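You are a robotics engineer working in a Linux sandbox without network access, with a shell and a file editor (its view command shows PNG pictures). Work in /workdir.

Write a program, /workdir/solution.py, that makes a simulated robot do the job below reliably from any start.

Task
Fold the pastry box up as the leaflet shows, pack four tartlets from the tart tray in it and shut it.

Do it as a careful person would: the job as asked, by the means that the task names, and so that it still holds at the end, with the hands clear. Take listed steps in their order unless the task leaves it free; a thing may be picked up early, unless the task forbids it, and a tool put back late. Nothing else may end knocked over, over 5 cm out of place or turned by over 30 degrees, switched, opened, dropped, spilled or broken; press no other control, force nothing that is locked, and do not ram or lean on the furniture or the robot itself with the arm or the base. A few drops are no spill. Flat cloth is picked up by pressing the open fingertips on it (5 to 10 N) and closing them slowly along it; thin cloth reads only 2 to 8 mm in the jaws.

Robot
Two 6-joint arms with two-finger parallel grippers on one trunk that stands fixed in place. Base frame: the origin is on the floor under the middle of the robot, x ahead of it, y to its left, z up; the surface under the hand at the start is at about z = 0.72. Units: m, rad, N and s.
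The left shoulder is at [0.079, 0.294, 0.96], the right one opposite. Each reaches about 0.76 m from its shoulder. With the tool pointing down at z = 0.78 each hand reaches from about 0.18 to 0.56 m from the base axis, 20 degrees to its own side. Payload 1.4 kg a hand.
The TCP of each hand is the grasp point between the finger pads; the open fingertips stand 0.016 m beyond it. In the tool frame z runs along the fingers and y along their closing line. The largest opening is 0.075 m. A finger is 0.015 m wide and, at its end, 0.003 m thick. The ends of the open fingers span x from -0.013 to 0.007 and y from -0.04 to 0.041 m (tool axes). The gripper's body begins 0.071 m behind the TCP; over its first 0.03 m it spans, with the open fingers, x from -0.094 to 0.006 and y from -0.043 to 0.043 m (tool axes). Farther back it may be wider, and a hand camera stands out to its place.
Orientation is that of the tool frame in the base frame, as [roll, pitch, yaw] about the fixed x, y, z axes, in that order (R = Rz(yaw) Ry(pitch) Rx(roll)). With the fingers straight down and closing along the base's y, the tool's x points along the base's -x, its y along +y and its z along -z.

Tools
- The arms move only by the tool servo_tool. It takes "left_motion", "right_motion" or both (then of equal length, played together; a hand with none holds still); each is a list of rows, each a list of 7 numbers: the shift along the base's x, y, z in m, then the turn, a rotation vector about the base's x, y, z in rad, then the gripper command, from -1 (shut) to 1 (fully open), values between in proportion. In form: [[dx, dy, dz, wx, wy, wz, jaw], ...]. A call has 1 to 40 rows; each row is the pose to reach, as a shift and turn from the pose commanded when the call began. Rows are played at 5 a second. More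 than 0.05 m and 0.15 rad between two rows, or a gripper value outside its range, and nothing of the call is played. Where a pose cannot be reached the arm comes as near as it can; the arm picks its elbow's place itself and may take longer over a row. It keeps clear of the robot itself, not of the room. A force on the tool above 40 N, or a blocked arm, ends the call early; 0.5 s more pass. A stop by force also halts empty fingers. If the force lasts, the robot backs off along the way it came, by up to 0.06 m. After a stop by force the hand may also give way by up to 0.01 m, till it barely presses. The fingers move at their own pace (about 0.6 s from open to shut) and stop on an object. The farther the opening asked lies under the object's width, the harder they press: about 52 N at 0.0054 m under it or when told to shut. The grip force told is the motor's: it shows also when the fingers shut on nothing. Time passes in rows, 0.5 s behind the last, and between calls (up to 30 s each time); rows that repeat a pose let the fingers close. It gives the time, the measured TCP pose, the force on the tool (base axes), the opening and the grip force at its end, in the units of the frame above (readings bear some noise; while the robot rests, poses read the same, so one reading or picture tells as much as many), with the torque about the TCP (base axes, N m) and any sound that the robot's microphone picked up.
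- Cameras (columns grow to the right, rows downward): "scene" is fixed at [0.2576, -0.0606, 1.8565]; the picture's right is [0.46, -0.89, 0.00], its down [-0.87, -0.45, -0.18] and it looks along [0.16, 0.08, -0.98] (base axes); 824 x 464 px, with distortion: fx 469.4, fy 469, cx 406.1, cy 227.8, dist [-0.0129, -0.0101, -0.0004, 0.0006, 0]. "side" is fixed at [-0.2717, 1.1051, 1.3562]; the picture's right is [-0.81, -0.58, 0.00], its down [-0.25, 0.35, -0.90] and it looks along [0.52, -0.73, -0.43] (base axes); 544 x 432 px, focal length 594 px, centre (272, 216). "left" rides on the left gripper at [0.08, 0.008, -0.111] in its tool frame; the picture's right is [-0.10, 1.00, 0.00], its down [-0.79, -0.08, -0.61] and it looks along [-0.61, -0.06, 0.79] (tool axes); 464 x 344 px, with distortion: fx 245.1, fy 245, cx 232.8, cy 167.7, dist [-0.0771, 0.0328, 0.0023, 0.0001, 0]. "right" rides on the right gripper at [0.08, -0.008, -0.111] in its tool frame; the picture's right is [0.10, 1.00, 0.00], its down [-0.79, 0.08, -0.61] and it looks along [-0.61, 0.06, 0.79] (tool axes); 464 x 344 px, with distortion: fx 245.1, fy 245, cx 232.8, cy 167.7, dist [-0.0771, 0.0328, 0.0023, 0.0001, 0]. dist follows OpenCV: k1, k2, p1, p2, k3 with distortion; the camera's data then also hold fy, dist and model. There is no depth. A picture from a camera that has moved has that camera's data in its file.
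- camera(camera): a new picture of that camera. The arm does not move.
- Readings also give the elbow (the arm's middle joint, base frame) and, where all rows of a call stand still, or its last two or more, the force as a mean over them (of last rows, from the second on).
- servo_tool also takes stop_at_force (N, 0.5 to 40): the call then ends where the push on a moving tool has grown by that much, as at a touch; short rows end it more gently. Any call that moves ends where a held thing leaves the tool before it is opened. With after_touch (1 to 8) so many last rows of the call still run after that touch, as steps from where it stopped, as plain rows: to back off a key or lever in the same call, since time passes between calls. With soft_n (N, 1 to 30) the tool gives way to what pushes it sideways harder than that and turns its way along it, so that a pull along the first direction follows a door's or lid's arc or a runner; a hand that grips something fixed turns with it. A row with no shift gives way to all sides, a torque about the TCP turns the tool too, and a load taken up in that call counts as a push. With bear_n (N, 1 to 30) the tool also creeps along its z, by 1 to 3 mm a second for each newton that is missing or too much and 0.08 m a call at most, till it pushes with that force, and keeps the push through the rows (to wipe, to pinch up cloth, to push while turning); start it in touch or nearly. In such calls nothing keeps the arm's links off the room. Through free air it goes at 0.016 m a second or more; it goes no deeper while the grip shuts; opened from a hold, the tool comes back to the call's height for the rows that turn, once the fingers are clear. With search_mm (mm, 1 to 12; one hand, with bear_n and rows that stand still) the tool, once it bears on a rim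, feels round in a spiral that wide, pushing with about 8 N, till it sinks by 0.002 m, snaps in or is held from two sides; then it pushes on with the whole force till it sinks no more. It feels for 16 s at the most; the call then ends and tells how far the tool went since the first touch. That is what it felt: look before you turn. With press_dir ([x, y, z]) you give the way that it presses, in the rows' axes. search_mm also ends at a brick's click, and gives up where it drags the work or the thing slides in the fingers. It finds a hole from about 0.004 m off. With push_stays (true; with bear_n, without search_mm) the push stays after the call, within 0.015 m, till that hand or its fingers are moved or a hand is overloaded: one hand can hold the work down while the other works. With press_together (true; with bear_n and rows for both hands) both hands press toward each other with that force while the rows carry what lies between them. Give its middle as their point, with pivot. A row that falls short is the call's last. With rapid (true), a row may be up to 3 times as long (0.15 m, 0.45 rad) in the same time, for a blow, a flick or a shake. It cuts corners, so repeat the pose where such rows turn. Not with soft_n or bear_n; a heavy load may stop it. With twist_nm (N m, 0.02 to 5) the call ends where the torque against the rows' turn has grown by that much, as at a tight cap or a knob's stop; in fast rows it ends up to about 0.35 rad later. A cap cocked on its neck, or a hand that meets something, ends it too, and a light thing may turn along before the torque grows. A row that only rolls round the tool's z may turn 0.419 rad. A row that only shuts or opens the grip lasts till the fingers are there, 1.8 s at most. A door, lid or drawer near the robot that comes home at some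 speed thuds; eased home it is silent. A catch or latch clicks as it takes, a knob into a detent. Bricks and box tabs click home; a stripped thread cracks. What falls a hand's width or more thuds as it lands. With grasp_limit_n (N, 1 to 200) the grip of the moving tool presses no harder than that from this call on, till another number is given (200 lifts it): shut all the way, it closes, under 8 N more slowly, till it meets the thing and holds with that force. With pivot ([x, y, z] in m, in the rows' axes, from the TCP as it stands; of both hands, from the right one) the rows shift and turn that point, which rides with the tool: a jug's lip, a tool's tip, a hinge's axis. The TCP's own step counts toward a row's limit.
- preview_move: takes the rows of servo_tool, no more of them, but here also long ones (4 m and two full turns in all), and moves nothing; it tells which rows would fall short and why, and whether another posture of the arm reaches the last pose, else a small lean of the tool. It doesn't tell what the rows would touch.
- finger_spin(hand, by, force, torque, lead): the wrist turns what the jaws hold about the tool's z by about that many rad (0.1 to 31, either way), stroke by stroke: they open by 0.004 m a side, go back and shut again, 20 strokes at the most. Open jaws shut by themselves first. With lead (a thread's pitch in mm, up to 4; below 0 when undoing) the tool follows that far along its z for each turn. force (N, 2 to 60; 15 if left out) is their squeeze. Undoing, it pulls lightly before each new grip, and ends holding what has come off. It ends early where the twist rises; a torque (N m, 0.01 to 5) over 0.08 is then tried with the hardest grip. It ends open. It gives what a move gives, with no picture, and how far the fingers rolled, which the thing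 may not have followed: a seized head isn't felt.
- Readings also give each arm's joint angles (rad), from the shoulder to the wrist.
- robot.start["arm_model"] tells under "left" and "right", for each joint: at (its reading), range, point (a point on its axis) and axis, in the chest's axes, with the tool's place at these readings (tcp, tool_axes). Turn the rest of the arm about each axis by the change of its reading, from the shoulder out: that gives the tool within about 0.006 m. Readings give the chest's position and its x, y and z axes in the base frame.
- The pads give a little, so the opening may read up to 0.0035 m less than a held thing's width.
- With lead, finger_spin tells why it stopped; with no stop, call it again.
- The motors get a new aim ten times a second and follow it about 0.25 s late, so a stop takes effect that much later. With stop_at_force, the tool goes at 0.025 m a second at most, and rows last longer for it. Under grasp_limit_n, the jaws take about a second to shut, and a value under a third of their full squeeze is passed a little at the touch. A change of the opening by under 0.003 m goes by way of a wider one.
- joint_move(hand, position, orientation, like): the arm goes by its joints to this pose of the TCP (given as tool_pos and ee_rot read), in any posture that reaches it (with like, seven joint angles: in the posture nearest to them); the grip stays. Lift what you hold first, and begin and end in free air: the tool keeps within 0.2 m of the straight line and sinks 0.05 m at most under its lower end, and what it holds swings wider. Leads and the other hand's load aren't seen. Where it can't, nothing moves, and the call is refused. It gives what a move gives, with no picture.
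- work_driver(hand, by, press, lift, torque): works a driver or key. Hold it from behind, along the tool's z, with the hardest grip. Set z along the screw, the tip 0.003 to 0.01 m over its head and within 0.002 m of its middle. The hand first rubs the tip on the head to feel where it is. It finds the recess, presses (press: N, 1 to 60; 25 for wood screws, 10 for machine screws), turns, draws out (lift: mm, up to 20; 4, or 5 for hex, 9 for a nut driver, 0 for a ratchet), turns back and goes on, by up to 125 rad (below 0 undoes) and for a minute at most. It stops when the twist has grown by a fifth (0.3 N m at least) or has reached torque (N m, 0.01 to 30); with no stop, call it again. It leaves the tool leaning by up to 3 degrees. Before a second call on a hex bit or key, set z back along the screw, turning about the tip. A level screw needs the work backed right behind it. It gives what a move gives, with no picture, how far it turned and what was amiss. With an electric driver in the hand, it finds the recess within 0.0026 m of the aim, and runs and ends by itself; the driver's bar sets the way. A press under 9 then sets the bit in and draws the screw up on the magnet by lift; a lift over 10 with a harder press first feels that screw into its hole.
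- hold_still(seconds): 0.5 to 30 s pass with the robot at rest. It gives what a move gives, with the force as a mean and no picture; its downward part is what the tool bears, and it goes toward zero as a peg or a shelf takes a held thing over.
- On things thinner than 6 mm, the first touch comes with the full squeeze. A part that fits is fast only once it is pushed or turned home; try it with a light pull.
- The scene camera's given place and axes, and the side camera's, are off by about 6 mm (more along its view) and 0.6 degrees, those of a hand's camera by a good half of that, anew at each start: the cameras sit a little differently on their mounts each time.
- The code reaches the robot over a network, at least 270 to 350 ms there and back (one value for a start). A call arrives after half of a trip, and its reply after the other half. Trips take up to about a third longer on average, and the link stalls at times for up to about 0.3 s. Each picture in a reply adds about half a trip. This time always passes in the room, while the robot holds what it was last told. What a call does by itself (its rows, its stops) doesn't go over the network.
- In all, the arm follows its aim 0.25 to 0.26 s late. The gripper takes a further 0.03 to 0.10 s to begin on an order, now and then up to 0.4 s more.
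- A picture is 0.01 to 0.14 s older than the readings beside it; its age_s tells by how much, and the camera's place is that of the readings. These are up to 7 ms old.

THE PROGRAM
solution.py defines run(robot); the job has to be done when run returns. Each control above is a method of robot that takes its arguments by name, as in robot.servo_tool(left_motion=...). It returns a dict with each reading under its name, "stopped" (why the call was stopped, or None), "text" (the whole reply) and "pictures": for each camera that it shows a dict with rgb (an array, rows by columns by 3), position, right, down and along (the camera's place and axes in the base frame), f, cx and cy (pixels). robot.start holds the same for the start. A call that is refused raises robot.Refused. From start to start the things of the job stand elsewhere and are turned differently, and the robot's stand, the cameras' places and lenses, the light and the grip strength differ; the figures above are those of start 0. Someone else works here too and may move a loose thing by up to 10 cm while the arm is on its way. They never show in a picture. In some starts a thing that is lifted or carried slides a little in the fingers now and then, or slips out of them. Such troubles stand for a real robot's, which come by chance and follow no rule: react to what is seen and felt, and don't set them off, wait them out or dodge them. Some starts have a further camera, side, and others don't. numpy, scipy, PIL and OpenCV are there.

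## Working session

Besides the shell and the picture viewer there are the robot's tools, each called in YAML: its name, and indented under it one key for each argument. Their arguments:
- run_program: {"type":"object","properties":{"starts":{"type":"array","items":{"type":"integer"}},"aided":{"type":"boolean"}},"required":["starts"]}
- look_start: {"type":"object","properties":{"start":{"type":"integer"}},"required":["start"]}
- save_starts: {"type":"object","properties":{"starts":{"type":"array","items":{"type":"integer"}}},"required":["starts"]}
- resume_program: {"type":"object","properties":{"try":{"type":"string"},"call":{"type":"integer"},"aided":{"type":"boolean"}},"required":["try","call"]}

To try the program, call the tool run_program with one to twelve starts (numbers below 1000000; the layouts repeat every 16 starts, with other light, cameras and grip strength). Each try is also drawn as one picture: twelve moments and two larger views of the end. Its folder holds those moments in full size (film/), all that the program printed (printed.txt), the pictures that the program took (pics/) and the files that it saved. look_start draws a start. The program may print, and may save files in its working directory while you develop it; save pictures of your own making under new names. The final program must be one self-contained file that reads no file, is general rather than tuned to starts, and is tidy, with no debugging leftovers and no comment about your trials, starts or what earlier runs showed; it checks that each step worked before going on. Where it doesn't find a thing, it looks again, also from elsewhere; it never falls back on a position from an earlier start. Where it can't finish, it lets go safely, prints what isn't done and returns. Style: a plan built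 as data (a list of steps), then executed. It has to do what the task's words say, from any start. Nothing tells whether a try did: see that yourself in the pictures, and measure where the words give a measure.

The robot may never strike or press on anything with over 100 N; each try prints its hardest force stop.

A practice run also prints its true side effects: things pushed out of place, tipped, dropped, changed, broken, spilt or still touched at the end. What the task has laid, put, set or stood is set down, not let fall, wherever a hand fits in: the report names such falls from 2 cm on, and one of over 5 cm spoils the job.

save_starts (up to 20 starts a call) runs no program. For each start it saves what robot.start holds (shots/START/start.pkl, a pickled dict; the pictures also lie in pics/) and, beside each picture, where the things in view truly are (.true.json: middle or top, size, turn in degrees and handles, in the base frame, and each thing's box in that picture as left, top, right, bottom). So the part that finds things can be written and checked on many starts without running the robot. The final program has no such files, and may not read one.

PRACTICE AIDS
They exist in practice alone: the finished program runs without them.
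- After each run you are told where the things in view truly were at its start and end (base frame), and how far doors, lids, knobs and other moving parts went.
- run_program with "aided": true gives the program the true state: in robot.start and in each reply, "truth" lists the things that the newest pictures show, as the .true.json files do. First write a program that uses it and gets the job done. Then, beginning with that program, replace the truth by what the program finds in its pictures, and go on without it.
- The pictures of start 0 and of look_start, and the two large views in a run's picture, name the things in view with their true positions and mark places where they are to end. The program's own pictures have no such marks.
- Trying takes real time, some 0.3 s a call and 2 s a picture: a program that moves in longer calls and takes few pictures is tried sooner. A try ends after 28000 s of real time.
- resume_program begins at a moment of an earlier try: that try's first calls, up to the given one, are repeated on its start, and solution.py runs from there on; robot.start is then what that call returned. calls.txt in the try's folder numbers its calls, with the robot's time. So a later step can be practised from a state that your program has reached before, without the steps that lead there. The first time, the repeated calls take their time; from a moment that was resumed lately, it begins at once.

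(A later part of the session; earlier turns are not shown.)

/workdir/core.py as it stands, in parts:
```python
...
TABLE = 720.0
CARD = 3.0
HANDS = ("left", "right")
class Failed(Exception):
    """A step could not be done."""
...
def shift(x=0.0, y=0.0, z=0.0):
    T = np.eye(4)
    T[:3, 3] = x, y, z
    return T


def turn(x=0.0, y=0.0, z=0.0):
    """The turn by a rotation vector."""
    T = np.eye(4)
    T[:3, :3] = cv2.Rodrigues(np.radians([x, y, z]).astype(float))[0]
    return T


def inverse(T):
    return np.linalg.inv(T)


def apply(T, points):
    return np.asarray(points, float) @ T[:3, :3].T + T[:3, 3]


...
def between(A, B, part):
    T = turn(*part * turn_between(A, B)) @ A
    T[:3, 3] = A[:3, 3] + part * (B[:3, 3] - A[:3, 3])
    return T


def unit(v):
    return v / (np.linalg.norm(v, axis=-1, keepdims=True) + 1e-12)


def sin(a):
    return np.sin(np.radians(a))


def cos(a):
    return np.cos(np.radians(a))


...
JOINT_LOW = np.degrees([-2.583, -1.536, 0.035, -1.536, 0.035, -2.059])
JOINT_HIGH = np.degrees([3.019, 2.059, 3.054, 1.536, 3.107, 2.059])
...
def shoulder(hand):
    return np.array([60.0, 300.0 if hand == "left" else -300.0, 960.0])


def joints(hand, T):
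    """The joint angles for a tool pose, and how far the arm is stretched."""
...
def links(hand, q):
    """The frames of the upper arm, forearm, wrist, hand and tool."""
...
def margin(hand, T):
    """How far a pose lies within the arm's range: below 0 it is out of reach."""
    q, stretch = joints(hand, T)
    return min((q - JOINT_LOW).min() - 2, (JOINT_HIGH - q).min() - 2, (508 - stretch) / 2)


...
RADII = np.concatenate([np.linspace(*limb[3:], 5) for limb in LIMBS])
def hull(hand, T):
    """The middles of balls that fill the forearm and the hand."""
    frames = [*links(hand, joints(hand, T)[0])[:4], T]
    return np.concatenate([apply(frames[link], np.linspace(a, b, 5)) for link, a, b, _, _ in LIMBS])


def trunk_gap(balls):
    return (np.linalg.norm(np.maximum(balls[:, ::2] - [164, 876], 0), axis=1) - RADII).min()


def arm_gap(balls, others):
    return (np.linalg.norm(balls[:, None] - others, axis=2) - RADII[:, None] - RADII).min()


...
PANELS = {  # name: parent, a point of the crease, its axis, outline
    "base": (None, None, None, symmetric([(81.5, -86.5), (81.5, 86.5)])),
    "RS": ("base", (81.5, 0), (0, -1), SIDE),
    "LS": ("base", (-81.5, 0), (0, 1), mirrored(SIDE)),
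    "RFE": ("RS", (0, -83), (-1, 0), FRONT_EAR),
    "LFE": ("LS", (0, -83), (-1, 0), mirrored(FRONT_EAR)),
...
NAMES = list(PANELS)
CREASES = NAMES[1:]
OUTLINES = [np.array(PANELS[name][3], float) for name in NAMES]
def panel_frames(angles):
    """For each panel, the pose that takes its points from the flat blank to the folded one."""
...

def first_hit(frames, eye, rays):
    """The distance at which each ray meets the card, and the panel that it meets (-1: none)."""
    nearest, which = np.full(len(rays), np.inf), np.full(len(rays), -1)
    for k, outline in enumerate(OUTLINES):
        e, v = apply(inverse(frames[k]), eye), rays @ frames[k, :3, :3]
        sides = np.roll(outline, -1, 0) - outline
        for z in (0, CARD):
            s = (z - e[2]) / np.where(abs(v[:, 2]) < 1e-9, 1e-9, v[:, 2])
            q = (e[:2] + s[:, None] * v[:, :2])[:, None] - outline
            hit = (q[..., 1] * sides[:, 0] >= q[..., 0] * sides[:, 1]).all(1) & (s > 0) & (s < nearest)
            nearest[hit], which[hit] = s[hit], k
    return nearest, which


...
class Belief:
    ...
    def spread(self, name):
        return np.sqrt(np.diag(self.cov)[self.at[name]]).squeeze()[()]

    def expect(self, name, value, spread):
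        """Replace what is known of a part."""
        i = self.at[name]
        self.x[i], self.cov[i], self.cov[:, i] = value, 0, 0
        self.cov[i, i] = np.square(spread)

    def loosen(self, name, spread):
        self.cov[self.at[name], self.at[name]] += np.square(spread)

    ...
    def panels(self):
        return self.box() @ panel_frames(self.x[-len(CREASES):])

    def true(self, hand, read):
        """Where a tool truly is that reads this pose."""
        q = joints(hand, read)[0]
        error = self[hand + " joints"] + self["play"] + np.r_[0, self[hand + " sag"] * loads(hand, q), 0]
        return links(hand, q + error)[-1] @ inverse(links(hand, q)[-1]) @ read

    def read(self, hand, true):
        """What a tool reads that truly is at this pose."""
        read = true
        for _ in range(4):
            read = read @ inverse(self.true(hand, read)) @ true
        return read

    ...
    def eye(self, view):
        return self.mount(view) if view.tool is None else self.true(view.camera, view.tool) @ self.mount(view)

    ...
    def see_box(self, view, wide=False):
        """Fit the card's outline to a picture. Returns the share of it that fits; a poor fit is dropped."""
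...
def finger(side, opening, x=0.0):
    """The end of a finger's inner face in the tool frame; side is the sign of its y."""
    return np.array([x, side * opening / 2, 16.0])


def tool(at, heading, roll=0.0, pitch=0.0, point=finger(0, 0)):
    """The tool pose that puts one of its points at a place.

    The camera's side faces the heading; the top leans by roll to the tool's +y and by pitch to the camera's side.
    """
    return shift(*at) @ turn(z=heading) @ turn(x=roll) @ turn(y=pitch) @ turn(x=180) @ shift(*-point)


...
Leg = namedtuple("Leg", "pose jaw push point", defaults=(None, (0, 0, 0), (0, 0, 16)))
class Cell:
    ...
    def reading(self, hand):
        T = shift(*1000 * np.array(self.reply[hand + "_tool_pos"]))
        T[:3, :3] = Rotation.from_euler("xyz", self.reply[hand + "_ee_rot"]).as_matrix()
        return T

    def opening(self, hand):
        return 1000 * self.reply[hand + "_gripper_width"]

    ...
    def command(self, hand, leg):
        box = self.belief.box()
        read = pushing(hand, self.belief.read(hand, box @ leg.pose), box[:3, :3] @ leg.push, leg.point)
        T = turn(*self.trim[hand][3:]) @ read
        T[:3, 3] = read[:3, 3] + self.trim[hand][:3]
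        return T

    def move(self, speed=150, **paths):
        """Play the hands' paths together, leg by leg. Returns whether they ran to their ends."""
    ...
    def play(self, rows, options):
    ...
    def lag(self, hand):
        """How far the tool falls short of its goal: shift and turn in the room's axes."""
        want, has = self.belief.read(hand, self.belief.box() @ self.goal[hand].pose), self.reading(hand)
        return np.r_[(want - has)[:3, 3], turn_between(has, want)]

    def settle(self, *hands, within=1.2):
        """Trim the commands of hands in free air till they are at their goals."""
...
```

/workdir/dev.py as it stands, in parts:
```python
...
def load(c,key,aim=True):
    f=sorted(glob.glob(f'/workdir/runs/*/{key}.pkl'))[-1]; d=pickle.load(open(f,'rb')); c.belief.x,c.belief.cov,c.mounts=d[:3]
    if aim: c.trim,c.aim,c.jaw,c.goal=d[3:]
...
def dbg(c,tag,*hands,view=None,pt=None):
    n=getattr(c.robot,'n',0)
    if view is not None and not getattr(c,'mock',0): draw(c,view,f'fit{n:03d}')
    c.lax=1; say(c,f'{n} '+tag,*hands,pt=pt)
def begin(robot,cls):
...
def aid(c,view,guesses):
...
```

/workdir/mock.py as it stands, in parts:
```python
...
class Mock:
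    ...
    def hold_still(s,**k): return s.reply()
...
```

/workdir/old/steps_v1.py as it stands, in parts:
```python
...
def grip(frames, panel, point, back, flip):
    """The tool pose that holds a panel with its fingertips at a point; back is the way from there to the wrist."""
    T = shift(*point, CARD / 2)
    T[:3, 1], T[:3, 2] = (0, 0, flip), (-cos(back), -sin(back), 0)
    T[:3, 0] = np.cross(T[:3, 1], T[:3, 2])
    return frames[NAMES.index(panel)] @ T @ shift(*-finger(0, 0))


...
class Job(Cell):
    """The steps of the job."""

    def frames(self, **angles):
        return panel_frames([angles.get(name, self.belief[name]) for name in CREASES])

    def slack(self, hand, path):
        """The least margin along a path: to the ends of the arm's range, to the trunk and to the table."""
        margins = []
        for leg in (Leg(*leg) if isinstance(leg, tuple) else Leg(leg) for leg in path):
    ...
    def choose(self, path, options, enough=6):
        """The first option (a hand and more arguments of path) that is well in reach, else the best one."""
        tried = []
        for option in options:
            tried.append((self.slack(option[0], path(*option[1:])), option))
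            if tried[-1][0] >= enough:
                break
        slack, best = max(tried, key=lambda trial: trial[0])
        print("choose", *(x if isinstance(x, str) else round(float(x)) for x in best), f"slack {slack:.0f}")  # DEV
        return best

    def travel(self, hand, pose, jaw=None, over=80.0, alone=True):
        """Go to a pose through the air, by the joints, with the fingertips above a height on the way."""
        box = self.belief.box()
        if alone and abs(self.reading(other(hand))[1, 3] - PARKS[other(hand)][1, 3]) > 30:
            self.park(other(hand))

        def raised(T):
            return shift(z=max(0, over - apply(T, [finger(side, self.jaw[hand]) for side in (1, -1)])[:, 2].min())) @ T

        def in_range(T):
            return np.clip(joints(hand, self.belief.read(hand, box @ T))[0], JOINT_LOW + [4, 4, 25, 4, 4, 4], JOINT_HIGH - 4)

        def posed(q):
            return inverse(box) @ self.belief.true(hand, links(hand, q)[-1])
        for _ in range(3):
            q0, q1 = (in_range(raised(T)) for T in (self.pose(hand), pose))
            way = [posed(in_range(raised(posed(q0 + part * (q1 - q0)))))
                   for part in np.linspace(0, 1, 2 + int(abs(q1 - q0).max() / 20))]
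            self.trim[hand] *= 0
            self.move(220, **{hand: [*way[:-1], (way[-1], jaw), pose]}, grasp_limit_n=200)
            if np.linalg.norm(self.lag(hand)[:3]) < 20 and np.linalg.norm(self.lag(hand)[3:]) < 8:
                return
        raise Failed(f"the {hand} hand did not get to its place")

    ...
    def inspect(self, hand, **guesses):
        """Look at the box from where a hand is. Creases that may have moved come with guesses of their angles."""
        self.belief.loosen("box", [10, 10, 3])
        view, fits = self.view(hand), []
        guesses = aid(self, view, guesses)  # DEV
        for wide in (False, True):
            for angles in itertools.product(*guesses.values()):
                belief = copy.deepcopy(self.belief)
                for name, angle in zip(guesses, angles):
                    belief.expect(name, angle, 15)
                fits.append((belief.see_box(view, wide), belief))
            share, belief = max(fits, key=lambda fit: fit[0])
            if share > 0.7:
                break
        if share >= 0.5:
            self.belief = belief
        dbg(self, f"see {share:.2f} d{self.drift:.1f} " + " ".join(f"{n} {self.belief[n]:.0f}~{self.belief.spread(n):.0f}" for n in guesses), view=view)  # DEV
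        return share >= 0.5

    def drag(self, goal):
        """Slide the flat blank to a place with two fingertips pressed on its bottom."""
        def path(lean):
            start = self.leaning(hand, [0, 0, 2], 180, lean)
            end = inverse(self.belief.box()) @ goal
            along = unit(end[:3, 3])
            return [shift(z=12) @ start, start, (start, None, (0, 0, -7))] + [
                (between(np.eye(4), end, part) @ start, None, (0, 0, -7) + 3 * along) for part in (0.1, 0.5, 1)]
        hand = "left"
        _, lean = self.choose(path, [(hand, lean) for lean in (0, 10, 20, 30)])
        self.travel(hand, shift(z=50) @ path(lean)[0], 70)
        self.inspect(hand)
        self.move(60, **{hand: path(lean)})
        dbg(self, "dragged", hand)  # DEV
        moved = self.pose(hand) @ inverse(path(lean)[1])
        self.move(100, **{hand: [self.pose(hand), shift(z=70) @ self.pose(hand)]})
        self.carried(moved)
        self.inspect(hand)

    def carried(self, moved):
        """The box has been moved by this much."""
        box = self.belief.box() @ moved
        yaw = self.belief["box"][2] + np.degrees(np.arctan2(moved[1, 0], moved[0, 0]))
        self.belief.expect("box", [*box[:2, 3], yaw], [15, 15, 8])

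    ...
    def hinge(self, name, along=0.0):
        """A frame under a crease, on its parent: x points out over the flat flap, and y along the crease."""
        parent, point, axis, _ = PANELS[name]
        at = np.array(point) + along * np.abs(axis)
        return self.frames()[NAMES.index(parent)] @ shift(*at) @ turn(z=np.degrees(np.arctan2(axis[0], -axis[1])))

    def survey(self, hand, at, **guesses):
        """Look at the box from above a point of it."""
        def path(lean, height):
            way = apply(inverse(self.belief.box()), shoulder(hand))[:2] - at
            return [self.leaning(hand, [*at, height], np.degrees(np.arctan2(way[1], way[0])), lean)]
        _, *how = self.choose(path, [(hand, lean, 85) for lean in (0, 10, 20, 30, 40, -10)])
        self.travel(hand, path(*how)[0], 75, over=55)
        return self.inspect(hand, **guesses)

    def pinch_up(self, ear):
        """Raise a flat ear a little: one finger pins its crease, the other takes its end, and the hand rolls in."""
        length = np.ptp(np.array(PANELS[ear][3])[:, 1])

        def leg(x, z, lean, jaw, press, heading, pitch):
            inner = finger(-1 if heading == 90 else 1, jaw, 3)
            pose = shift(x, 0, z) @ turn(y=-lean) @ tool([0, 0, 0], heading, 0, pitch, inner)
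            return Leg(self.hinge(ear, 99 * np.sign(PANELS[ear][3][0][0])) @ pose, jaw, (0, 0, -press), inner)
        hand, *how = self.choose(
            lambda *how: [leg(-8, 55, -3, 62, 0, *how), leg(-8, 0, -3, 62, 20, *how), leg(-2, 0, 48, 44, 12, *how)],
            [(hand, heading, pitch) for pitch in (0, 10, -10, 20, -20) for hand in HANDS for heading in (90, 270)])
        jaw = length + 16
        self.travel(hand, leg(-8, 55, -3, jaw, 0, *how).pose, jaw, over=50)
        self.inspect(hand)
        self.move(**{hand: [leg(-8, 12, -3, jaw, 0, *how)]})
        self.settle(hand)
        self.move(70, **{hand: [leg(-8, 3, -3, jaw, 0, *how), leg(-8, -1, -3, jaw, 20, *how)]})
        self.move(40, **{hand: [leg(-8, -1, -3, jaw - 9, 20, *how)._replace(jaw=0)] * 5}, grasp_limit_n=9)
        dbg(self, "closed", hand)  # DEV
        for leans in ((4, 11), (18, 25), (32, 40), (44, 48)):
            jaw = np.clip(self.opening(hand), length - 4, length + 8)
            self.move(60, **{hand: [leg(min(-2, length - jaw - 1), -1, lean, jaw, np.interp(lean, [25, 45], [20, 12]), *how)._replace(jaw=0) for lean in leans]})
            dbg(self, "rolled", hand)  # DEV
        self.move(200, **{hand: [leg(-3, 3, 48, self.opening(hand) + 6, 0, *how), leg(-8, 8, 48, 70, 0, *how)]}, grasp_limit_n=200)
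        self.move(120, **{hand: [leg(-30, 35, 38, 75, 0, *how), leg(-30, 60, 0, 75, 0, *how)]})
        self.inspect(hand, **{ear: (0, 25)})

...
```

```bash
cd /workdir && python3 - <<'EOF'
s=open('core.py').read()
s=s.replace('''def first_hit(frames, eye, rays):''','''def beyond(outline, points):
    """How far points lie outside a convex outline: below 0 they are within it."""
    out = unit(np.roll(outline, -1, 0) - outline)[:, ::-1] * [1, -1]
    return (points[..., :2] @ out.T - (outline * out).sum(1)).max(-1)


def card_gap(frames, points, names=NAMES):
    """About how far each point is from the nearest of some panels."""
    gaps = []
    for k in map(NAMES.index, names):
        local = apply(inverse(frames[k]), points)
        gaps.append(np.maximum(beyond(OUTLINES[k], local), abs(local[:, 2] - CARD / 2) - CARD / 2))
    return np.min(gaps, 0)


def first_hit(frames, eye, rays):''')
s=s.replace('''def tool(at, heading,''','''def finger_points(opening=0.0, sides=(-1, 1)):
    """Points on the fingers' outer faces in the tool frame, from their ends up."""
    return np.array([(x, side * (opening / 2 + 3 + 0.36 * h), 16 - h) for h in np.arange(0, 70, 2.0)
                     for side in sides for x in np.linspace(6, -9 - 0.75 * h, 5)])


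def tool(at, heading,''')
open('core.py','w').write(s)
EOF
cat > steps.py <<'EOF'
from core import *
from dev import dbg, aid  # DEV


# ------------------------------------------------------------------ the job

KEPT, KEPT_HELD = 0.5, 0.57  # the share of a bend that a crease keeps: at once, and after some seconds
PARKS = {"left": tool([250, 520, 940], 205), "right": tool([280, -330, 930], 180)}
SHUT_FINGERS = finger_points()


def other(hand):
    return HANDS[hand == "left"]


def about(point, x=0.0, y=0.0, z=0.0):
    return shift(*point) @ turn(x, y, z) @ shift(*-np.array(point))


def as_leg(leg):
    return Leg(*leg) if isinstance(leg, tuple) else Leg(leg)


def grip(frames, panel, point, back, flip):
    """The tool pose that holds a panel with its fingertips at a point; back is the way from there to the wrist."""
    T = shift(*point, CARD / 2)
    T[:3, 1], T[:3, 2] = (0, 0, flip), (-cos(back), -sin(back), 0)
    T[:3, 0] = np.cross(T[:3, 1], T[:3, 2])
    return frames[NAMES.index(panel)] @ T @ shift(*-finger(0, 0))


def touch(frames, panel, pose, gap=0.0):
    """A pose of the shut fingers, moved out till they just touch a panel's outer face, and then by a gap."""
    k = NAMES.index(panel)
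    out, up = -frames[k, :3, 2], -pose[:3, 2]
    out = unit(out - min(0, out @ up) * up)
    steps = np.arange(-15, 60, 0.5)
    local = apply(inverse(frames[k]), apply(pose, SHUT_FINGERS) + steps[:, None, None] * out)
    within = ((beyond(OUTLINES[k], local) < 0) & (local[..., 2] > 0)).any(1)
    return shift(*(steps[within].max(initial=-15) + gap) * out) @ pose


class Job(Cell):
    """The steps of the job."""

    holder = None

    def frames(self, **angles):
        return panel_frames([angles.get(name, self.belief[name]) for name in CREASES])

    def holder_gap(self, hand, pose):
        """How far a hand at a pose in the room is from the other one, if that is holding the box."""
        if self.holder != other(hand):
            return np.inf
        return arm_gap(hull(hand, pose), hull(self.holder, self.belief.true(self.holder, self.reading(self.holder))))

    def slack(self, hand, path, least=-np.inf):
        """The least margin along a path: to the ends of the arm's range, the trunk, the table and the other hand."""
        margins = []
        for leg in map(as_leg, path):
            pose, aim = self.belief.box() @ leg.pose, self.command(hand, leg)
            margins += [margin(hand, self.belief.read(hand, pose)), margin(hand, aim), trunk_gap(hull(hand, aim)) / 2,
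                        ((hull(hand, pose)[:, 2] - RADII)[:-10].min() - TABLE - 6) / 2, self.holder_gap(hand, pose) / 2 - 5]
            if min(margins) < least:
                break
        return min(margins)

    def choose(self, path, options, enough=6):
        """The first option (a hand and more arguments of path) that is well in reach, else the best one."""
        most, best = -np.inf, None
        for option in options:
            slack = self.slack(option[0], path(*option[1:]), most)
            if slack > most:
                most, best = slack, option
            if most >= enough:
                break
        print("choose", *(x if isinstance(x, str) else round(float(x)) for x in best), f"slack {most:.0f}")  # DEV
        return best

    def travel(self, hand, pose, jaw=None, over=80.0, alone=True):
        """Go to a pose through the air, by the joints, with the fingertips above a height on the way."""
        box = self.belief.box()
        if alone and not self.holder and abs(self.reading(other(hand))[1, 3] - PARKS[other(hand)][1, 3]) > 30:
            self.park(other(hand))

        def raised(T):
            return shift(z=max(0, over - apply(T, [finger(side, self.jaw[hand]) for side in (1, -1)])[:, 2].min())) @ T

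        def in_range(T):
            return np.clip(joints(hand, self.belief.read(hand, box @ T))[0], JOINT_LOW + [4, 4, 25, 4, 4, 4], JOINT_HIGH - 4)

        def posed(q):
            return inverse(box) @ self.belief.true(hand, links(hand, q)[-1])

        def clear(q):
            q = in_range(raised(posed(q)))
            for _ in range(20):
                if self.holder_gap(hand, box @ posed(q)) < 20:
                    q[0] += 2 if hand == "left" else -2
            return posed(q)
        for _ in range(3):
            q0, q1 = (in_range(raised(T)) for T in (self.pose(hand), pose))
            way = [clear(q0 + part * (q1 - q0)) for part in np.linspace(0, 1, 2 + int(abs(q1 - q0).max() / 20))]
            self.trim[hand] *= 0
            self.move(220, **{hand: [*way[:-1], (way[-1], jaw), pose]}, grasp_limit_n=200)
            if np.linalg.norm(self.lag(hand)[:3]) < 20 and np.linalg.norm(self.lag(hand)[3:]) < 8:
                return
        raise Failed(f"the {hand} hand did not get to its place")

    def park(self, hand):
        self.travel(hand, inverse(self.belief.box()) @ PARKS[hand], 75, alone=False)

    def inspect(self, hand, **guesses):
        """Look at the box from where a hand is. Creases that may have moved come with guesses of their angles."""
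        self.belief.loosen("box", [2, 2, 1] if self.holder else [10, 10, 3])
        view, fits = self.view(hand), []
        guesses = aid(self, view, guesses)  # DEV
        for wide in (False, True):
            for angles in itertools.product(*guesses.values()):
                belief = copy.deepcopy(self.belief)
                for name, angle in zip(guesses, angles):
                    belief.expect(name, angle, 15)
                fits.append((belief.see_box(view, wide), belief))
            share, belief = max(fits, key=lambda fit: fit[0])
            if share > 0.7:
                break
        if share >= 0.5:
            self.belief = belief
        dbg(self, f"see {share:.2f} d{self.drift:.1f} " + " ".join(f"{n} {self.belief[n]:.0f}~{self.belief.spread(n):.0f}" for n in guesses), view=view)  # DEV
        return share >= 0.5

    def drag(self, goal):
        """Slide the flat blank to a place with two fingertips pressed on its bottom."""
        def path(lean):
            start = self.leaning(hand, [0, 0, 2], 180, lean)
            end = inverse(self.belief.box()) @ goal
            along = unit(end[:3, 3])
            return [shift(z=12) @ start, start, (start, None, (0, 0, -7))] + [
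                (between(np.eye(4), end, part) @ start, None, (0, 0, -7) + 3 * along) for part in (0.1, 0.5, 1)]
        hand = "left"
        _, lean = self.choose(path, [(hand, lean) for lean in (0, 10, 20, 30)])
        self.travel(hand, shift(z=50) @ path(lean)[0], 70)
        self.inspect(hand)
        self.move(60, **{hand: path(lean)})
        dbg(self, "dragged", hand)  # DEV
        moved = self.pose(hand) @ inverse(path(lean)[1])
        self.move(100, **{hand: [self.pose(hand), shift(z=70) @ self.pose(hand)]})
        self.carried(moved)
        self.inspect(hand)

    def carried(self, moved):
        """The box has been moved by this much."""
        box = self.belief.box() @ moved
        yaw = self.belief["box"][2] + np.degrees(np.arctan2(moved[1, 0], moved[0, 0]))
        self.belief.expect("box", [*box[:2, 3], yaw], [15, 15, 8])

    def bearing(self, hand, at):
        """The direction from a point of the box to a hand's shoulder."""
        way = apply(inverse(self.belief.box()), shoulder(hand))[:2] - at[:2]
        return np.degrees(np.arctan2(way[1], way[0]))

    def leaning(self, hand, at, heading, lean, aside=0.0):
        """A tool pose whose top leans toward its own shoulder, or by an angle aside of it."""
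        way = self.bearing(hand, at) + aside
        return shift(*at) @ turn(-lean * sin(way), lean * cos(way)) @ tool([0, 0, 0], heading)

    def hinge(self, name, along=0.0):
        """A frame under a crease, on its parent: x points out over the flat flap, and y along the crease."""
        parent, point, axis, _ = PANELS[name]
        at = np.array(point) + along * np.abs(axis)
        return self.frames()[NAMES.index(parent)] @ shift(*at) @ turn(z=np.degrees(np.arctan2(axis[0], -axis[1])))

    def survey(self, hand, at, **guesses):
        """Look at the box from above a point of it."""
        def path(lean, height):
            return [self.leaning(hand, [*at, height], self.bearing(hand, at), lean)]
        _, *how = self.choose(path, [(hand, lean, 85) for lean in (0, 10, 20, 30, 40, -10)])
        self.travel(hand, path(*how)[0], 75, over=55)
        return self.inspect(hand, **guesses)

    def pinch_up(self, ear):
        """Raise a flat ear a little: one finger pins its crease, the other takes its end, and the hand rolls in."""
        length = np.ptp(np.array(PANELS[ear][3])[:, 1])

        def leg(x, z, lean, jaw, press, heading, pitch):
            inner = finger(-1 if heading == 90 else 1, jaw, 3)
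            pose = shift(x, 0, z) @ turn(y=-lean) @ tool([0, 0, 0], heading, 0, pitch, inner)
            return Leg(self.hinge(ear, 99 * np.sign(PANELS[ear][3][0][0])) @ pose, jaw, (0, 0, -press), inner)
        hand, *how = self.choose(
            lambda *how: [leg(0, 55, -3, 62, 0, *how), leg(0, 0, -3, 62, 20, *how), leg(2, 0, 48, 44, 12, *how)],
            [(hand, heading, pitch) for pitch in (0, 10, -10, 20, -20) for hand in HANDS for heading in (90, 270)])
        jaw = length + 10
        self.travel(hand, leg(-2, 55, -3, jaw, 0, *how).pose, jaw, over=50)
        self.inspect(hand)
        self.move(**{hand: [leg(-2, 12, -3, jaw, 0, *how)]})
        self.settle(hand)
        self.move(70, **{hand: [leg(-2, 3, -3, jaw, 0, *how), leg(-2, -1, -3, jaw, 20, *how)]})
        self.move(40, **{hand: [leg(0, -1, -3, length, 20, *how)._replace(jaw=0)] * 5}, grasp_limit_n=9)
        dbg(self, "closed", hand)  # DEV
        for leans in ((4, 11), (18, 25), (32, 40), (44, 48)):
            jaw = np.clip(self.opening(hand), length - 4, length + 8)
            self.move(60, **{hand: [leg(min(-2, length - jaw - 1), -1, lean, jaw, np.interp(lean, [25, 45], [20, 12]), *how)._replace(jaw=0) for lean in leans]})
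            dbg(self, "rolled", hand)  # DEV
        self.move(200, **{hand: [leg(-3, 3, 48, self.opening(hand) + 6, 0, *how), leg(-8, 8, 48, 70, 0, *how)]}, grasp_limit_n=200)
        self.move(120, **{hand: [leg(-30, 35, 38, 75, 0, *how), leg(-30, 60, 0, 75, 0, *how)]})
        self.inspect(hand, **{ear: (0, 25)})

    def lever_up(self, side, ear):
        """Hold a side by its half-raised ear and turn it up against the table."""
        s, e = np.sign(PANELS[ear][3][1])

        def held(angle, flip, skew):
            frames = self.frames(**{ear: 58, side: angle})
            return grip(frames, ear, (s * 100, e * 106), e * (90 - s * skew), flip) @ shift(-3, 0, 4)

        def stroke(sweep, *how):
            return [held(angle, *how) for angle in np.linspace(0, sweep, 6)]
        hand, sweep, *how = self.choose(stroke, [(hand, sweep, flip, skew) for sweep in (66, 58, 50, 42)
                                                 for skew in (15, 5, 25, 10, 20, 0, -10) for hand in HANDS for flip in (1, -1)], 2)
        self.travel(hand, shift(0, e * 20, 45) @ held(0, *how), 40, over=45)
        self.inspect(hand)
        near = held(0, *how)
        self.move(**{hand: [shift(0, e * 20, 10) @ near]})
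        self.settle(hand)
        self.move(50, **{hand: [shift(0, e * 20, -5) @ near, (shift(0, e * 6, -4) @ near, 14), (near, 0), near]})
        dbg(self, "clamped", hand)  # DEV
        self.move(90, **{hand: stroke(sweep, *how)[1:]})
        self.wait(4)
        dbg(self, "turned", hand)  # DEV
        back = held(KEPT_HELD * sweep, *how)
        self.move(100, **{hand: [back, (back, 20), back, back @ shift(z=-45)]})
        self.survey(hand, (s * 70, e * 50), **{side: (KEPT_HELD * sweep,), ear: (30,)})

    def wait(self, seconds):
        self.reply = self.robot.hold_still(seconds=seconds)

    def hold(self, hand, at):
        """Pin the bottom of the box with shut fingers."""
        def path(heading, lean, aside):
            pose = self.leaning(hand, [*at, CARD], heading, lean, aside)
            return [Leg(shift(z=60) @ pose, 0), shift(z=3) @ pose, Leg(pose, 0, (0, 0, -14))]
        own = (90 if hand == "left" else 270) - self.belief["box"][2]
        aside = (own - self.bearing(hand, at) + 180) % 360 - 180
        _, *how = self.choose(path, [(hand, own + (90 if hand == "left" else -90), lean, part * aside)
                                     for lean in (30, 38, 45) for part in (1, 0.5, 0)])
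        self.travel(hand, path(*how)[0].pose, 0)
        self.inspect(hand)
        self.move(80, **{hand: path(*how)[1:]})
        self.holder = hand
        dbg(self, "pinned", hand)  # DEV

    def let_go(self):
        hand, self.holder = self.holder, None
        pose = self.goal[hand].pose
        self.move(80, **{hand: [pose, shift(z=70) @ pose]})

    def sweep(self, hand, name, poses, options, peak, hold):
        """Push a flap round its crease with shut fingers, and hold it there so that it takes a set.

        poses(frames, *option) is about where the fingers are to be when the panels lie so.
        """
        def path(*how):
            def at(angle, gap=0.0):
                frames = self.frames(**{name: angle})
                return touch(frames, name, poses(frames, *how), gap)
            first, last = at(self.belief[name], 12), at(KEPT_HELD * peak, 10)
            angles = np.linspace(self.belief[name], peak, 2 + int((peak - self.belief[name]) / 18))
            back = [at(angle) for angle in np.linspace(peak, KEPT_HELD * peak, 4)[1:]]
            return [shift(z=55 - apply(first, finger(0, 0))[2]) @ first, first, *map(at, angles)], [
                *back, last, shift(z=55) @ last]
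        _, *how = self.choose(lambda *how: path(*how)[0], [(hand, *option) for option in options])
        self.travel(hand, path(*how)[0][0], 0, over=55)
        self.inspect(hand)
        there, back = path(*how)
        self.move(90, **{hand: there})
        dbg(self, "swept", hand)  # DEV
        self.settle(hand, within=2)
        self.wait(hold)
        dbg(self, "held", hand)  # DEV
        self.move(120, **{hand: back})
        self.inspect(hand, **{name: (KEPT_HELD * peak,)})

    def fold_side(self, hand, side, goal):
        s = np.sign(PANELS[side][1][0])
        y = 35 * np.sign(sin(self.bearing(hand, (0, 0)) - 0) + (1 if hand == "left" else -1) * cos(self.belief["box"][2]))

        def poses(frames, heading, out, aside):
            near, edge = apply(frames[NAMES.index(side)], [(s * 107, y, 0), (s * 118.5, y, 0)])
            near[2] = max(3, min(near[2], edge[2] - 9))
            return shift(*near) @ turn(y=s * out) @ turn(x=-aside * np.sign(y)) @ tool([0, 0, 0], heading)

        def undercut(heading, out, aside):
            reach = apply(poses(self.frames(), heading, out, aside), SHUT_FINGERS)[:, 0].reshape(-1, 10) * -s
            return reach[0].max() - reach[7].max()
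        options = itertools.product(range(0, 360, 30), (25, 15, 5, -5), (0, 15, 30))
        self.sweep(hand, side, poses, sorted(options, key=lambda how: (-min(1, round(undercut(*how))), how[2])), goal / KEPT_HELD, 8)

    def fold_ear(self, hand, ear, goal):
        s, e = np.sign(PANELS[ear][3][1])

        def poses(frames, heading, lean):
            at = apply(frames[NAMES.index(ear)], (s * 98, e * 113, 0))
            return self.leaning(hand, [*at[:2], 15], heading, lean)
        natural = self.bearing(hand, (s * 80, e * 80))
        self.sweep(hand, ear, poses, [(natural + turned, lean) for lean in (0, 10, 20, 30) for turned in (0, 30, -30, 60, -60)], goal / KEPT_HELD, 4)
EOF
cat > solution.py <<'EOF'
import sys; sys.path.insert(0,'/workdir')
from dev import *
from steps import *
def cal(c):
    load(c,'cal6',False); c.park('right')
J=Job
def run(robot):
    job=begin(robot,Job)
    play(job,[(cal,),(J.drag,shift(390,190,720)),(J.pinch_up,'LBE'),(J.lever_up,'LS','LBE'),(J.pinch_up,'RBE'),(J.lever_up,'RS','RBE'),
      (J.hold,'right',(0,-45)),(J.fold_side,'left','LS',84),(J.fold_side,'left','RS',84),(J.fold_ear,'left','RBE',78),(J.fold_ear,'left','LBE',78),(J.let_go,),
      (J.hold,'left',(0,40)),(J.fold_ear,'right','RFE',78),(J.fold_ear,'right','LFE',78),(J.let_go,)])
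EOF
time python3 mock.py 6 2>&1 | head -30
```

```text
!! line [9, 223] {'body left': -3} {}
!! line [9, 225] {'body left': -4} {}
!! line [9, 220, 105] {'reach left': -5} {'left': array([11., 77., 32., 91., 63., 22.])}
!! line [9, 223] {'reach left': -2} {'left': array([11., 80., 33., 86., 63., 22.])}
!! line [9, 225] {'reach left': -1} {'left': array([ 8., 78., 39., 81., 62., 20.])}
choose left 0 slack 31
choose left 90 -10 slack 6
choose left 42 -1 0 slack -6
choose left 0 85 slack 29
choose left 90 0 slack 12
choose left 66 -1 15 slack 2
choose left 0 85 slack 39
choose right 180 30 33 slack 20
choose left 270 -5 0 slack 3
choose left 180 5 0 slack 15
choose left 178 0 slack 41
choose left 236 0 slack 19
choose left 180 30 -80 slack 20
choose right -101 20 slack 6
choose right -117 10 slack 8
start 6 calls 62 rows 477
real	0m23.623s
user	0m24.175s
sys	0m2.121s
```

resume_program:
  try: "039_start6"
  call: 8
  aided: true

```text
start 6: the program ran to its end; ended at 282 s after 118 calls; force stops 0; side effects: none; picture: runs/056_start6/film.png
truly, at the start (base frame, m): pastry box middle [0.465, 0.142, 0.721], turned -3.0 degrees; tartlet middle [0.422, -0.109, 0.733], turned -98.0 degrees; pastry box inside top [0.465, 0.144, 0.723], turned -3.0 degrees; tartlet middle [0.499, -0.111, 0.733], turned -75.0 degrees; tartlet middle [0.649, -0.132, 0.733], turned -29.0 degrees; tartlet middle [0.573, -0.13, 0.733], turned -52.0 degrees; pastry box left front ear middle [0.359, 0.042, 0.721], turned to 0.0 degrees (shut 90.0, open 0.0); pastry box left side middle [0.365, 0.148, 0.721], turned to 0.0 degrees (shut 90.0, open 0.0); pastry box inner wall middle [0.456, -0.006, 0.721], turned to 0.0 degrees (shut 90.0, open 0.0); pastry box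 wall top middle [0.457, 0.015, 0.721], turned to 0.0 degrees (shut 90.0, open 0.0); pastry box left back ear middle [0.371, 0.252, 0.721], turned to 0.0 degrees (shut 90.0, open 0.0); tart tray middle [0.536, -0.12, 0.724], turned -98.0 degrees; pastry box front wall middle [0.459, 0.037, 0.721], turned to -0.0 degrees (shut 90.0, open 0.0); pastry box back wall middle [0.47, 0.247, 0.721], turned to -0.0 degrees (shut 90.0, open 0.0); hopper lid middle [0.46, -0.407, 0.736], turned -90.0 degrees; pastry box right front ear middle [0.558, 0.031, 0.721], turned to 0.0 degrees (shut 90.0, open 0.0)
truly, at the end (base frame, m): pastry box middle [0.406, 0.16, 0.721], turned -11.0 degrees; tartlet middle [0.422, -0.109, 0.733], turned -98.0 degrees; pastry box inside top [0.406, 0.162, 0.723], turned -11.0 degrees; tartlet middle [0.499, -0.111, 0.733], turned -75.0 degrees; tartlet middle [0.649, -0.132, 0.733], turned -29.0 degrees; tartlet middle [0.573, -0.13, 0.733], turned -52.0 degrees; pastry box left front ear middle [0.287, 0.076, 0.724], turned to -0.7 degrees (shut 90.0, open 0.0); pastry box back wall middle [0.426, 0.263, 0.722], turned to 0.1 degrees (shut 90.0, open 0.0); pastry box left back ear middle [0.329, 0.266, 0.745], turned to 75.1 degrees (shut 90.0, open 0.0); pastry box wall top middle [0.38, 0.035, 0.722], turned to -0.0 degrees (shut 90.0, open 0.0); pastry box inner wall middle [0.376, 0.014, 0.722], turned to -0.0 degrees (shut 90.0, open 0.0); pastry box front wall middle [0.385, 0.057, 0.722], turned to 0.2 degrees (shut 90.0, open 0.0); pastry box left side middle [0.308, 0.18, 0.725], turned to 9.6 degrees (shut 90.0, open 0.0); pastry box right side middle [0.504, 0.14, 0.722], turned to 0.1 degrees (shut 90.0, open 0.0); pastry box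 right back ear middle [0.524, 0.242, 0.724], turned to 6.7 degrees (shut 90.0, open 0.0); pastry box lid middle [0.446, 0.361, 0.722], turned to -0.1 degrees (shut 90.0, open 0.0)
truly, parts that move: pastry box left front ear turns from 90 (shut) to 0 (open) degrees: 0 at the start, -0.8 to 0.1 on the way, -0.7 at the end; pastry box left side turns from 90 (shut) to 0 (open) degrees: 0 at the start, 0 to 48.4 on the way, 9.6 at the end; pastry box inner wall turns from 90 (shut) to 0 (open) degrees: 0 at the start, 0 to 0 on the way, -0 at the end; pastry box wall top turns from 90 (shut) to 0 (open) degrees: 0 at the start, 0 to 0 on the way, -0 at the end; pastry box left back ear turns from 90 (shut) to 0 (open) degrees: 0 at the start, 0 to 136.5 on the way, 75.1 at the end; pastry box front wall turns from 90 (shut) to 0 (open) degrees: -0 at the start, -0 to 0.2 on the way, 0.2 at the end; pastry box back wall turns from 90 (shut) to 0 (open) degrees: -0 at the start, -0 to 0.2 on the way, 0.1 at the end; pastry box right front ear turns from 90 (shut) to 0 (open) degrees: 0 at the start, 0 to 0.1 on the way, -0 at the end
| box 18 -8 1 y-3 t0 LS15 LBE29 RBE6 
== step 7 fold_side ['left', 'LS', 84] call 75 t155 | box 18 -8 1 y-3 t0 LS15 LBE29 RBE6 
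choose left 180 -5 15 slack 12
77 see 0.89 d0.5  | box 16 -9 1 y-3 t0 RBE6 LS15 
78 swept | l 62.4 37.5 16.4 F 1 0 -1 w0.1 g41 | box 17 -10 1 y-3 t0 RBE7 LS15 LBE29 
80 held | l 64.6 33.4 19.1 F 0 -0 0 w0.1 g41 | box 17 -10 1 y-3 t0 RBE7 LS15 LBE29 
82 see 0.96 d0.5  | box 16 -8 1 y-2 t0 RBE7 LS15 LBE29 
== step 8 fold_side ['left', 'RS', 84] call 83 t183 | box 16 -8 1 y-2 t0 RBE7 LS15 LBE29 
choose left -179 0 slack 13
85 see 0.82 d0.4  | box 15 -10 1 y-1 t0 RBE7 LS15 
86 swept | l 96.8 67.9 16.7 F 1 0 -0 w0.1 g40 | box 15 -10 1 y-1 t0 RBE7 LS15 
88 held | l 98.0 67.8 21.0 F 0 -0 -0 w0.1 g41 | box 15 -10 1 y-1 t0 RBE7 LS15 
90 see 0.92 d0.3  | box 14 -10 1 y-2 t0 RBE7 LS15 
== step 9 fold_ear ['left', 'RBE', 78] call 91 t200 | box 14 -10 1 y-2 t0 RBE7 LS15 
choose left -178 0 slack 24
93 see 0.87 d0.4  | box 16 -11 1 y-2 t0 LBE29 LS15 
94 swept | l -94.1 77.8 27.6 F 0 0 1 w0.1 g40 | box 16 -11 1 y-2 t0 LBE102 LS10 
98 held | l -89.5 69.7 21.3 F 1 0 -0 w0.1 g41 | box 16 -11 1 y-2 t0 LBE131 LS11 
100 see 0.93 d0.9  | box 16 -10 1 y-2 t0 LBE75 LS11 
== step 10 fold_ear ['left', 'LBE', 78] call 101 t221 | box 16 -10 1 y-2 t0 LBE75 LS11 
== step 11 let_go [] call 103 t225 | box 17 -9 2 y-2 t0 LBE75 LS11 
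choose left 189 30 -75 slack 20
106 see 0.99 d0.4  | box 17 -10 2 y-2 t0 LBE75 LS11 RBE7 
107 pinned | l -1.7 44.9 -1.8 F 4 -0 13 w0.1 g40 | box 17 -10 1 y-2 t0 LBE75 LS11 RBE7 
== step 12 hold ['left'] call 108 t236 | box 17 -10 1 y-2 t0 LBE75 LS11 RBE7 
choose right -67 20 slack 11
110 see 0.64 d1.5  | box 14 -10 1 y-2 t0 LBE75 LS11 RBE7 
111 swept | r 99.7 -69.2 24.6 F 3 4 -0 w0.0 g45 | box 14 -10 1 y-2 t0 LBE75 LS11 RBE7 
113 held | r 96.9 -69.1 21.6 F 0 -2 1 w0.0 g45 | box 14 -10 1 y-2 t0 LBE75 LS11 RBE7 
115 see 0.70 d0.7  | box 13 -10 1 y-2 t0 LBE75 LS11 RBE7 
== step 13 fold_ear ['right', 'RFE', 78] call 116 t259 | box 13 -10 1 y-2 t0 LBE75 LS11 RBE7 
choose right -82 10 slack 11
118 see 0.77 d1.0  | box 13 -9 1 y-2 t0 LBE75 LS11 RBE7 
119 swept | r -90.4 -71.5 27.1 F -2 -4 1 w0.0 g45 | box 13 -9 1 y-2 t0 LS11 LBE75 RBE7 
121 held | r -92.1 -69.7 23.9 F -0 -1 0 w0.0 g45 | box 13 -9 1 y-2 t0 LS11 LBE75 RBE7 
123 see 0.88 d1.2  | box 12 -9 1 y-2 t0 LBE75 LS10 RBE7 
== step 14 fold_ear ['right', 'LFE', 78] call 124 t278 | box 12 -9 1 y-2 t0 LBE75 LS10 RBE7 
== step 15 let_go [] call 126 t282 | box 12 -9 1 y-2 t0 LBE75 LS10 RBE7
```

```bash
cd /workdir && head -52 runs/056_start6/printed.txt | cut -c1-200
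```

```text
resumed 039_start6/state_0008.pkl 0.0020
choose left 90 0 slack 12
10 see 0.86 d0.3  | box 16 -10 1 y-2 t0  
14 closed | l -97.6 108.1 -3.1 F -0 -1 19 w44.2 g11 | box 16 -8 2 y-2 t0  
15 rolled | l -97.3 103.6 2.6 F -1 2 20 w43.5 g9 | box 16 -8 2 y-2 t0 LBE15 
16 rolled | l -97.0 99.2 7.2 F -1 2 21 w43.1 g5 | box 16 -8 2 y-2 t0 LBE29 
17 rolled | l -97.1 96.0 12.2 F -0 -0 14 w40.4 g5 | box 16 -8 2 y-2 t0 LBE43 
18 rolled | l -97.4 93.0 14.0 F -2 0 13 w40.4 g5 | box 16 -8 2 y-2 t0 LBE52 
21 see 0.92 d0.1  | box 16 -10 1 y-2 t0 LBE23 
== step 2 pinch_up ['LBE'] call 22 t38 | box 16 -10 1 y-2 t0 LBE23 
choose left 50 -1 15 slack 2
24 see 0.93 d1.0  | box 17 -13 1 y-2 t0 LBE23 
27 clamped | l -93.1 88.6 26.5 F -0 2 5 w2.2 g58 | box 20 -27 1 y-2 t0 LBE54 
29 turned | l -71.0 90.3 26.5 F -0 -1 2 w2.2 g59 | box 15 -26 1 y-4 t0 LBE53 LS48 
choose left 0 85 slack 45
32 see 0.92 d1.7  | box 17 -8 2 y-3 t0 LBE29 LS26 
== step 3 lever_up ['LS', 'LBE'] call 33 t63 | box 17 -8 2 y-3 t0 LBE29 LS26 
choose left 90 10 slack 16
35 see 0.94 d0.7  | box 18 -10 2 y-2 t0 LBE29 LS26 
39 closed | l 98.0 106.7 -6.4 F 1 -0 19 w45.6 g10 | box 17 -8 1 y-1 t0 LBE29 LS26 
40 rolled | l 97.8 102.3 -0.9 F 1 1 18 w45.1 g7 | box 17 -8 1 y-1 t0 RBE14 LBE29 LS26 
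41 rolled | l 97.8 96.7 1.3 F -0 -0 18 w28.9 | box 16 -8 2 y-2 t0 RBE3 LBE29 LS26 
42 rolled | l 97.0 87.2 -2.6 F -2 1 12 w0.0 g2 | box 17 -4 1 y-1 t0 RBE3 LBE29 LS26 
43 rolled | l 97.6 86.9 -2.2 F -0 0 10 w0.0 g2 | box 17 -4 1 y-1 t0 RBE3 LBE29 LS26 
46 see 0.89 d0.9  | box 16 -8 1 y-2 t0 RBE6 LBE29 LS26 
== step 4 pinch_up ['RBE'] call 47 t86 | box 16 -8 1 y-2 t0 RBE6 LBE29 LS26 
choose left 50 -1 0 slack 8
49 see 0.88 d2.8  | box 13 -11 1 y-2 t0 RBE6 LBE29 LS26 
54 clamped | l 99.4 93.7 13.7 F 2 1 -0 w0.0 g43 | box 12 -13 1 y-2 t0 RBE6 LBE29 LS26 
56 turned | l 80.4 93.2 23.8 F 0 0 -1 w0.0 g42 | box 12 -13 1 y-2 t0 RBE6 LBE29 LS26 
choose left 0 85 slack 29
59 see 0.99 d0.3  | box 16 -8 1 y-2 t0 RBE6 LBE29 LS26 
== step 5 lever_up ['RS', 'RBE'] call 60 t113 | box 16 -8 1 y-2 t0 RBE6 LBE29 LS26 
choose right 187 30 37 slack 20
63 see 0.97 d0.7  | box 14 -7 1 y-2 t0 LS26 LBE29 RBE6 
64 pinned | r -0.6 -51.5 -0.2 F -2 -3 14 w0.1 g45 | box 14 -7 1 y-2 t0 LS26 LBE29 RBE6 
== step 6 hold ['right'] call 65 t126 | box 14 -7 1 y-2 t0 LS26 LBE29 RBE6 
choose left 270 15 0 slack 7
67 see 0.97 d1.5  | box 16 -8 1 y-2 t0 LS26 LBE29 
68 swept | l -114.5 37.6 3.2 F -7 3 3 w0.1 g40 | box 18 -9 1 y-3 t0 LS9 LBE29 
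72 held | l -111.1 36.0 -2.6 F -8 3 6 w0.1 g40 | box 21 -9 1 y-4 t0 LS10 LBE29 
74 see 0.88 d1.8  | box 18 -8 1 y-3 t0 LS15 LBE29 RBE6 
== step 7 fold_side ['left', 'LS', 84] call 75 t155 | box 18 -8 1 y-3 t0 LS15 LBE29 RBE6 
choose left 180 -5 15 slack 12
77 see 0.89 d0.5  | box 16 -9 1 y-3 t0 RBE6 LS15 
78 swept | l 62.4 37.5 16.4 F 1 0 -1 w0.1 g41 | box 17 -10 1 y-3 t0 RBE7 LS15 LBE29 
80 held | l 64.6 33.4 19.1 F 0 -0 0 w0.1 g41 | box 17 -10 1 y-3 t0 RBE7 LS15 LBE29 
82 see 0.96 d0.5  | box 16 -8 1 y-2 t0 RBE7 LS15 LBE29 
== step 8 fold_side ['left', 'RS', 84] call 83 t183 | box 16 -8 1 y-2 t0 RBE7 LS15 LBE29 
choose left -179 0 slack 13
85 see 0.82 d0.4  | box 15 -10 1 y-1 t0 RBE7 LS15 
86 swept | l 96.8 67.9 16.7 F 1 0 -0 w0.1 g40 | box 15 -10 1 y-1 t0 RBE7 LS15 
```

```bash
cd /workdir && python3 - <<'EOF'
s=open('steps.py').read()
old=s[s.index("        def path(*how):\n            def at(angle, gap=0.0):"):s.index("        dbg(self, \"swept\", hand)")]
new='''        def path(*how):
            def at(angle, gap=0.0):
                frames = self.frames(**{name: angle})
                return touch(frames, name, poses(frames, *how), gap)

            def pressing(angle):
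                force = (1.6 if name in ("LS", "RS") else 0.4) * max(angle - self.belief[name], KEPT * angle) / 70
                return Leg(at(angle), 0, force * self.frames(**{name: angle})[NAMES.index(name)][:3, 2])
            first, last = at(self.belief[name], 12), at(KEPT_HELD * peak, 10)
            angles = np.linspace(self.belief[name], peak, 2 + int((peak - self.belief[name]) / 15))[1:]
            back = [at(angle) for angle in np.linspace(peak, KEPT_HELD * peak, 4)[1:]]
            return [shift(z=55 - apply(first, finger(0, 0))[2]) @ first, shift(z=-4) @ first,
                    shift(z=-2) @ at(self.belief[name], 3), *map(pressing, angles)], [*back, last, shift(z=55) @ last]
        _, *how = self.choose(lambda *how: path(*how)[0], [(hand, *option) for option in options])
        self.travel(hand, path(*how)[0][0], 0, over=55)
        self.inspect(hand)
        there, back = path(*how)
        self.move(90, **{hand: there[:2]})
        dbg(self, "down", hand)  # DEV
        for leg in there[2:]:
            self.move(40, **{hand: [leg]})
            dbg(self, "leg " + " ".join(f"{x:.0f}" for x in apply(as_leg(leg).pose, finger(0, 0))), hand)  # DEV
'''
s=s.replace(old,new).replace('''        self.settle(hand, within=2)
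''','')
open('steps.py','w').write(s)
EOF
cat > solution.py <<'EOF'
import sys; sys.path.insert(0,'/workdir')
from dev import *
from steps import *
J=Job
def run(robot):
    job=begin(robot,Job)
    play(job,[(J.fold_side,'left','LS',84),(J.let_go,),(J.pinch_up,'RBE')],0)
EOF
```

```text
(no output)
```

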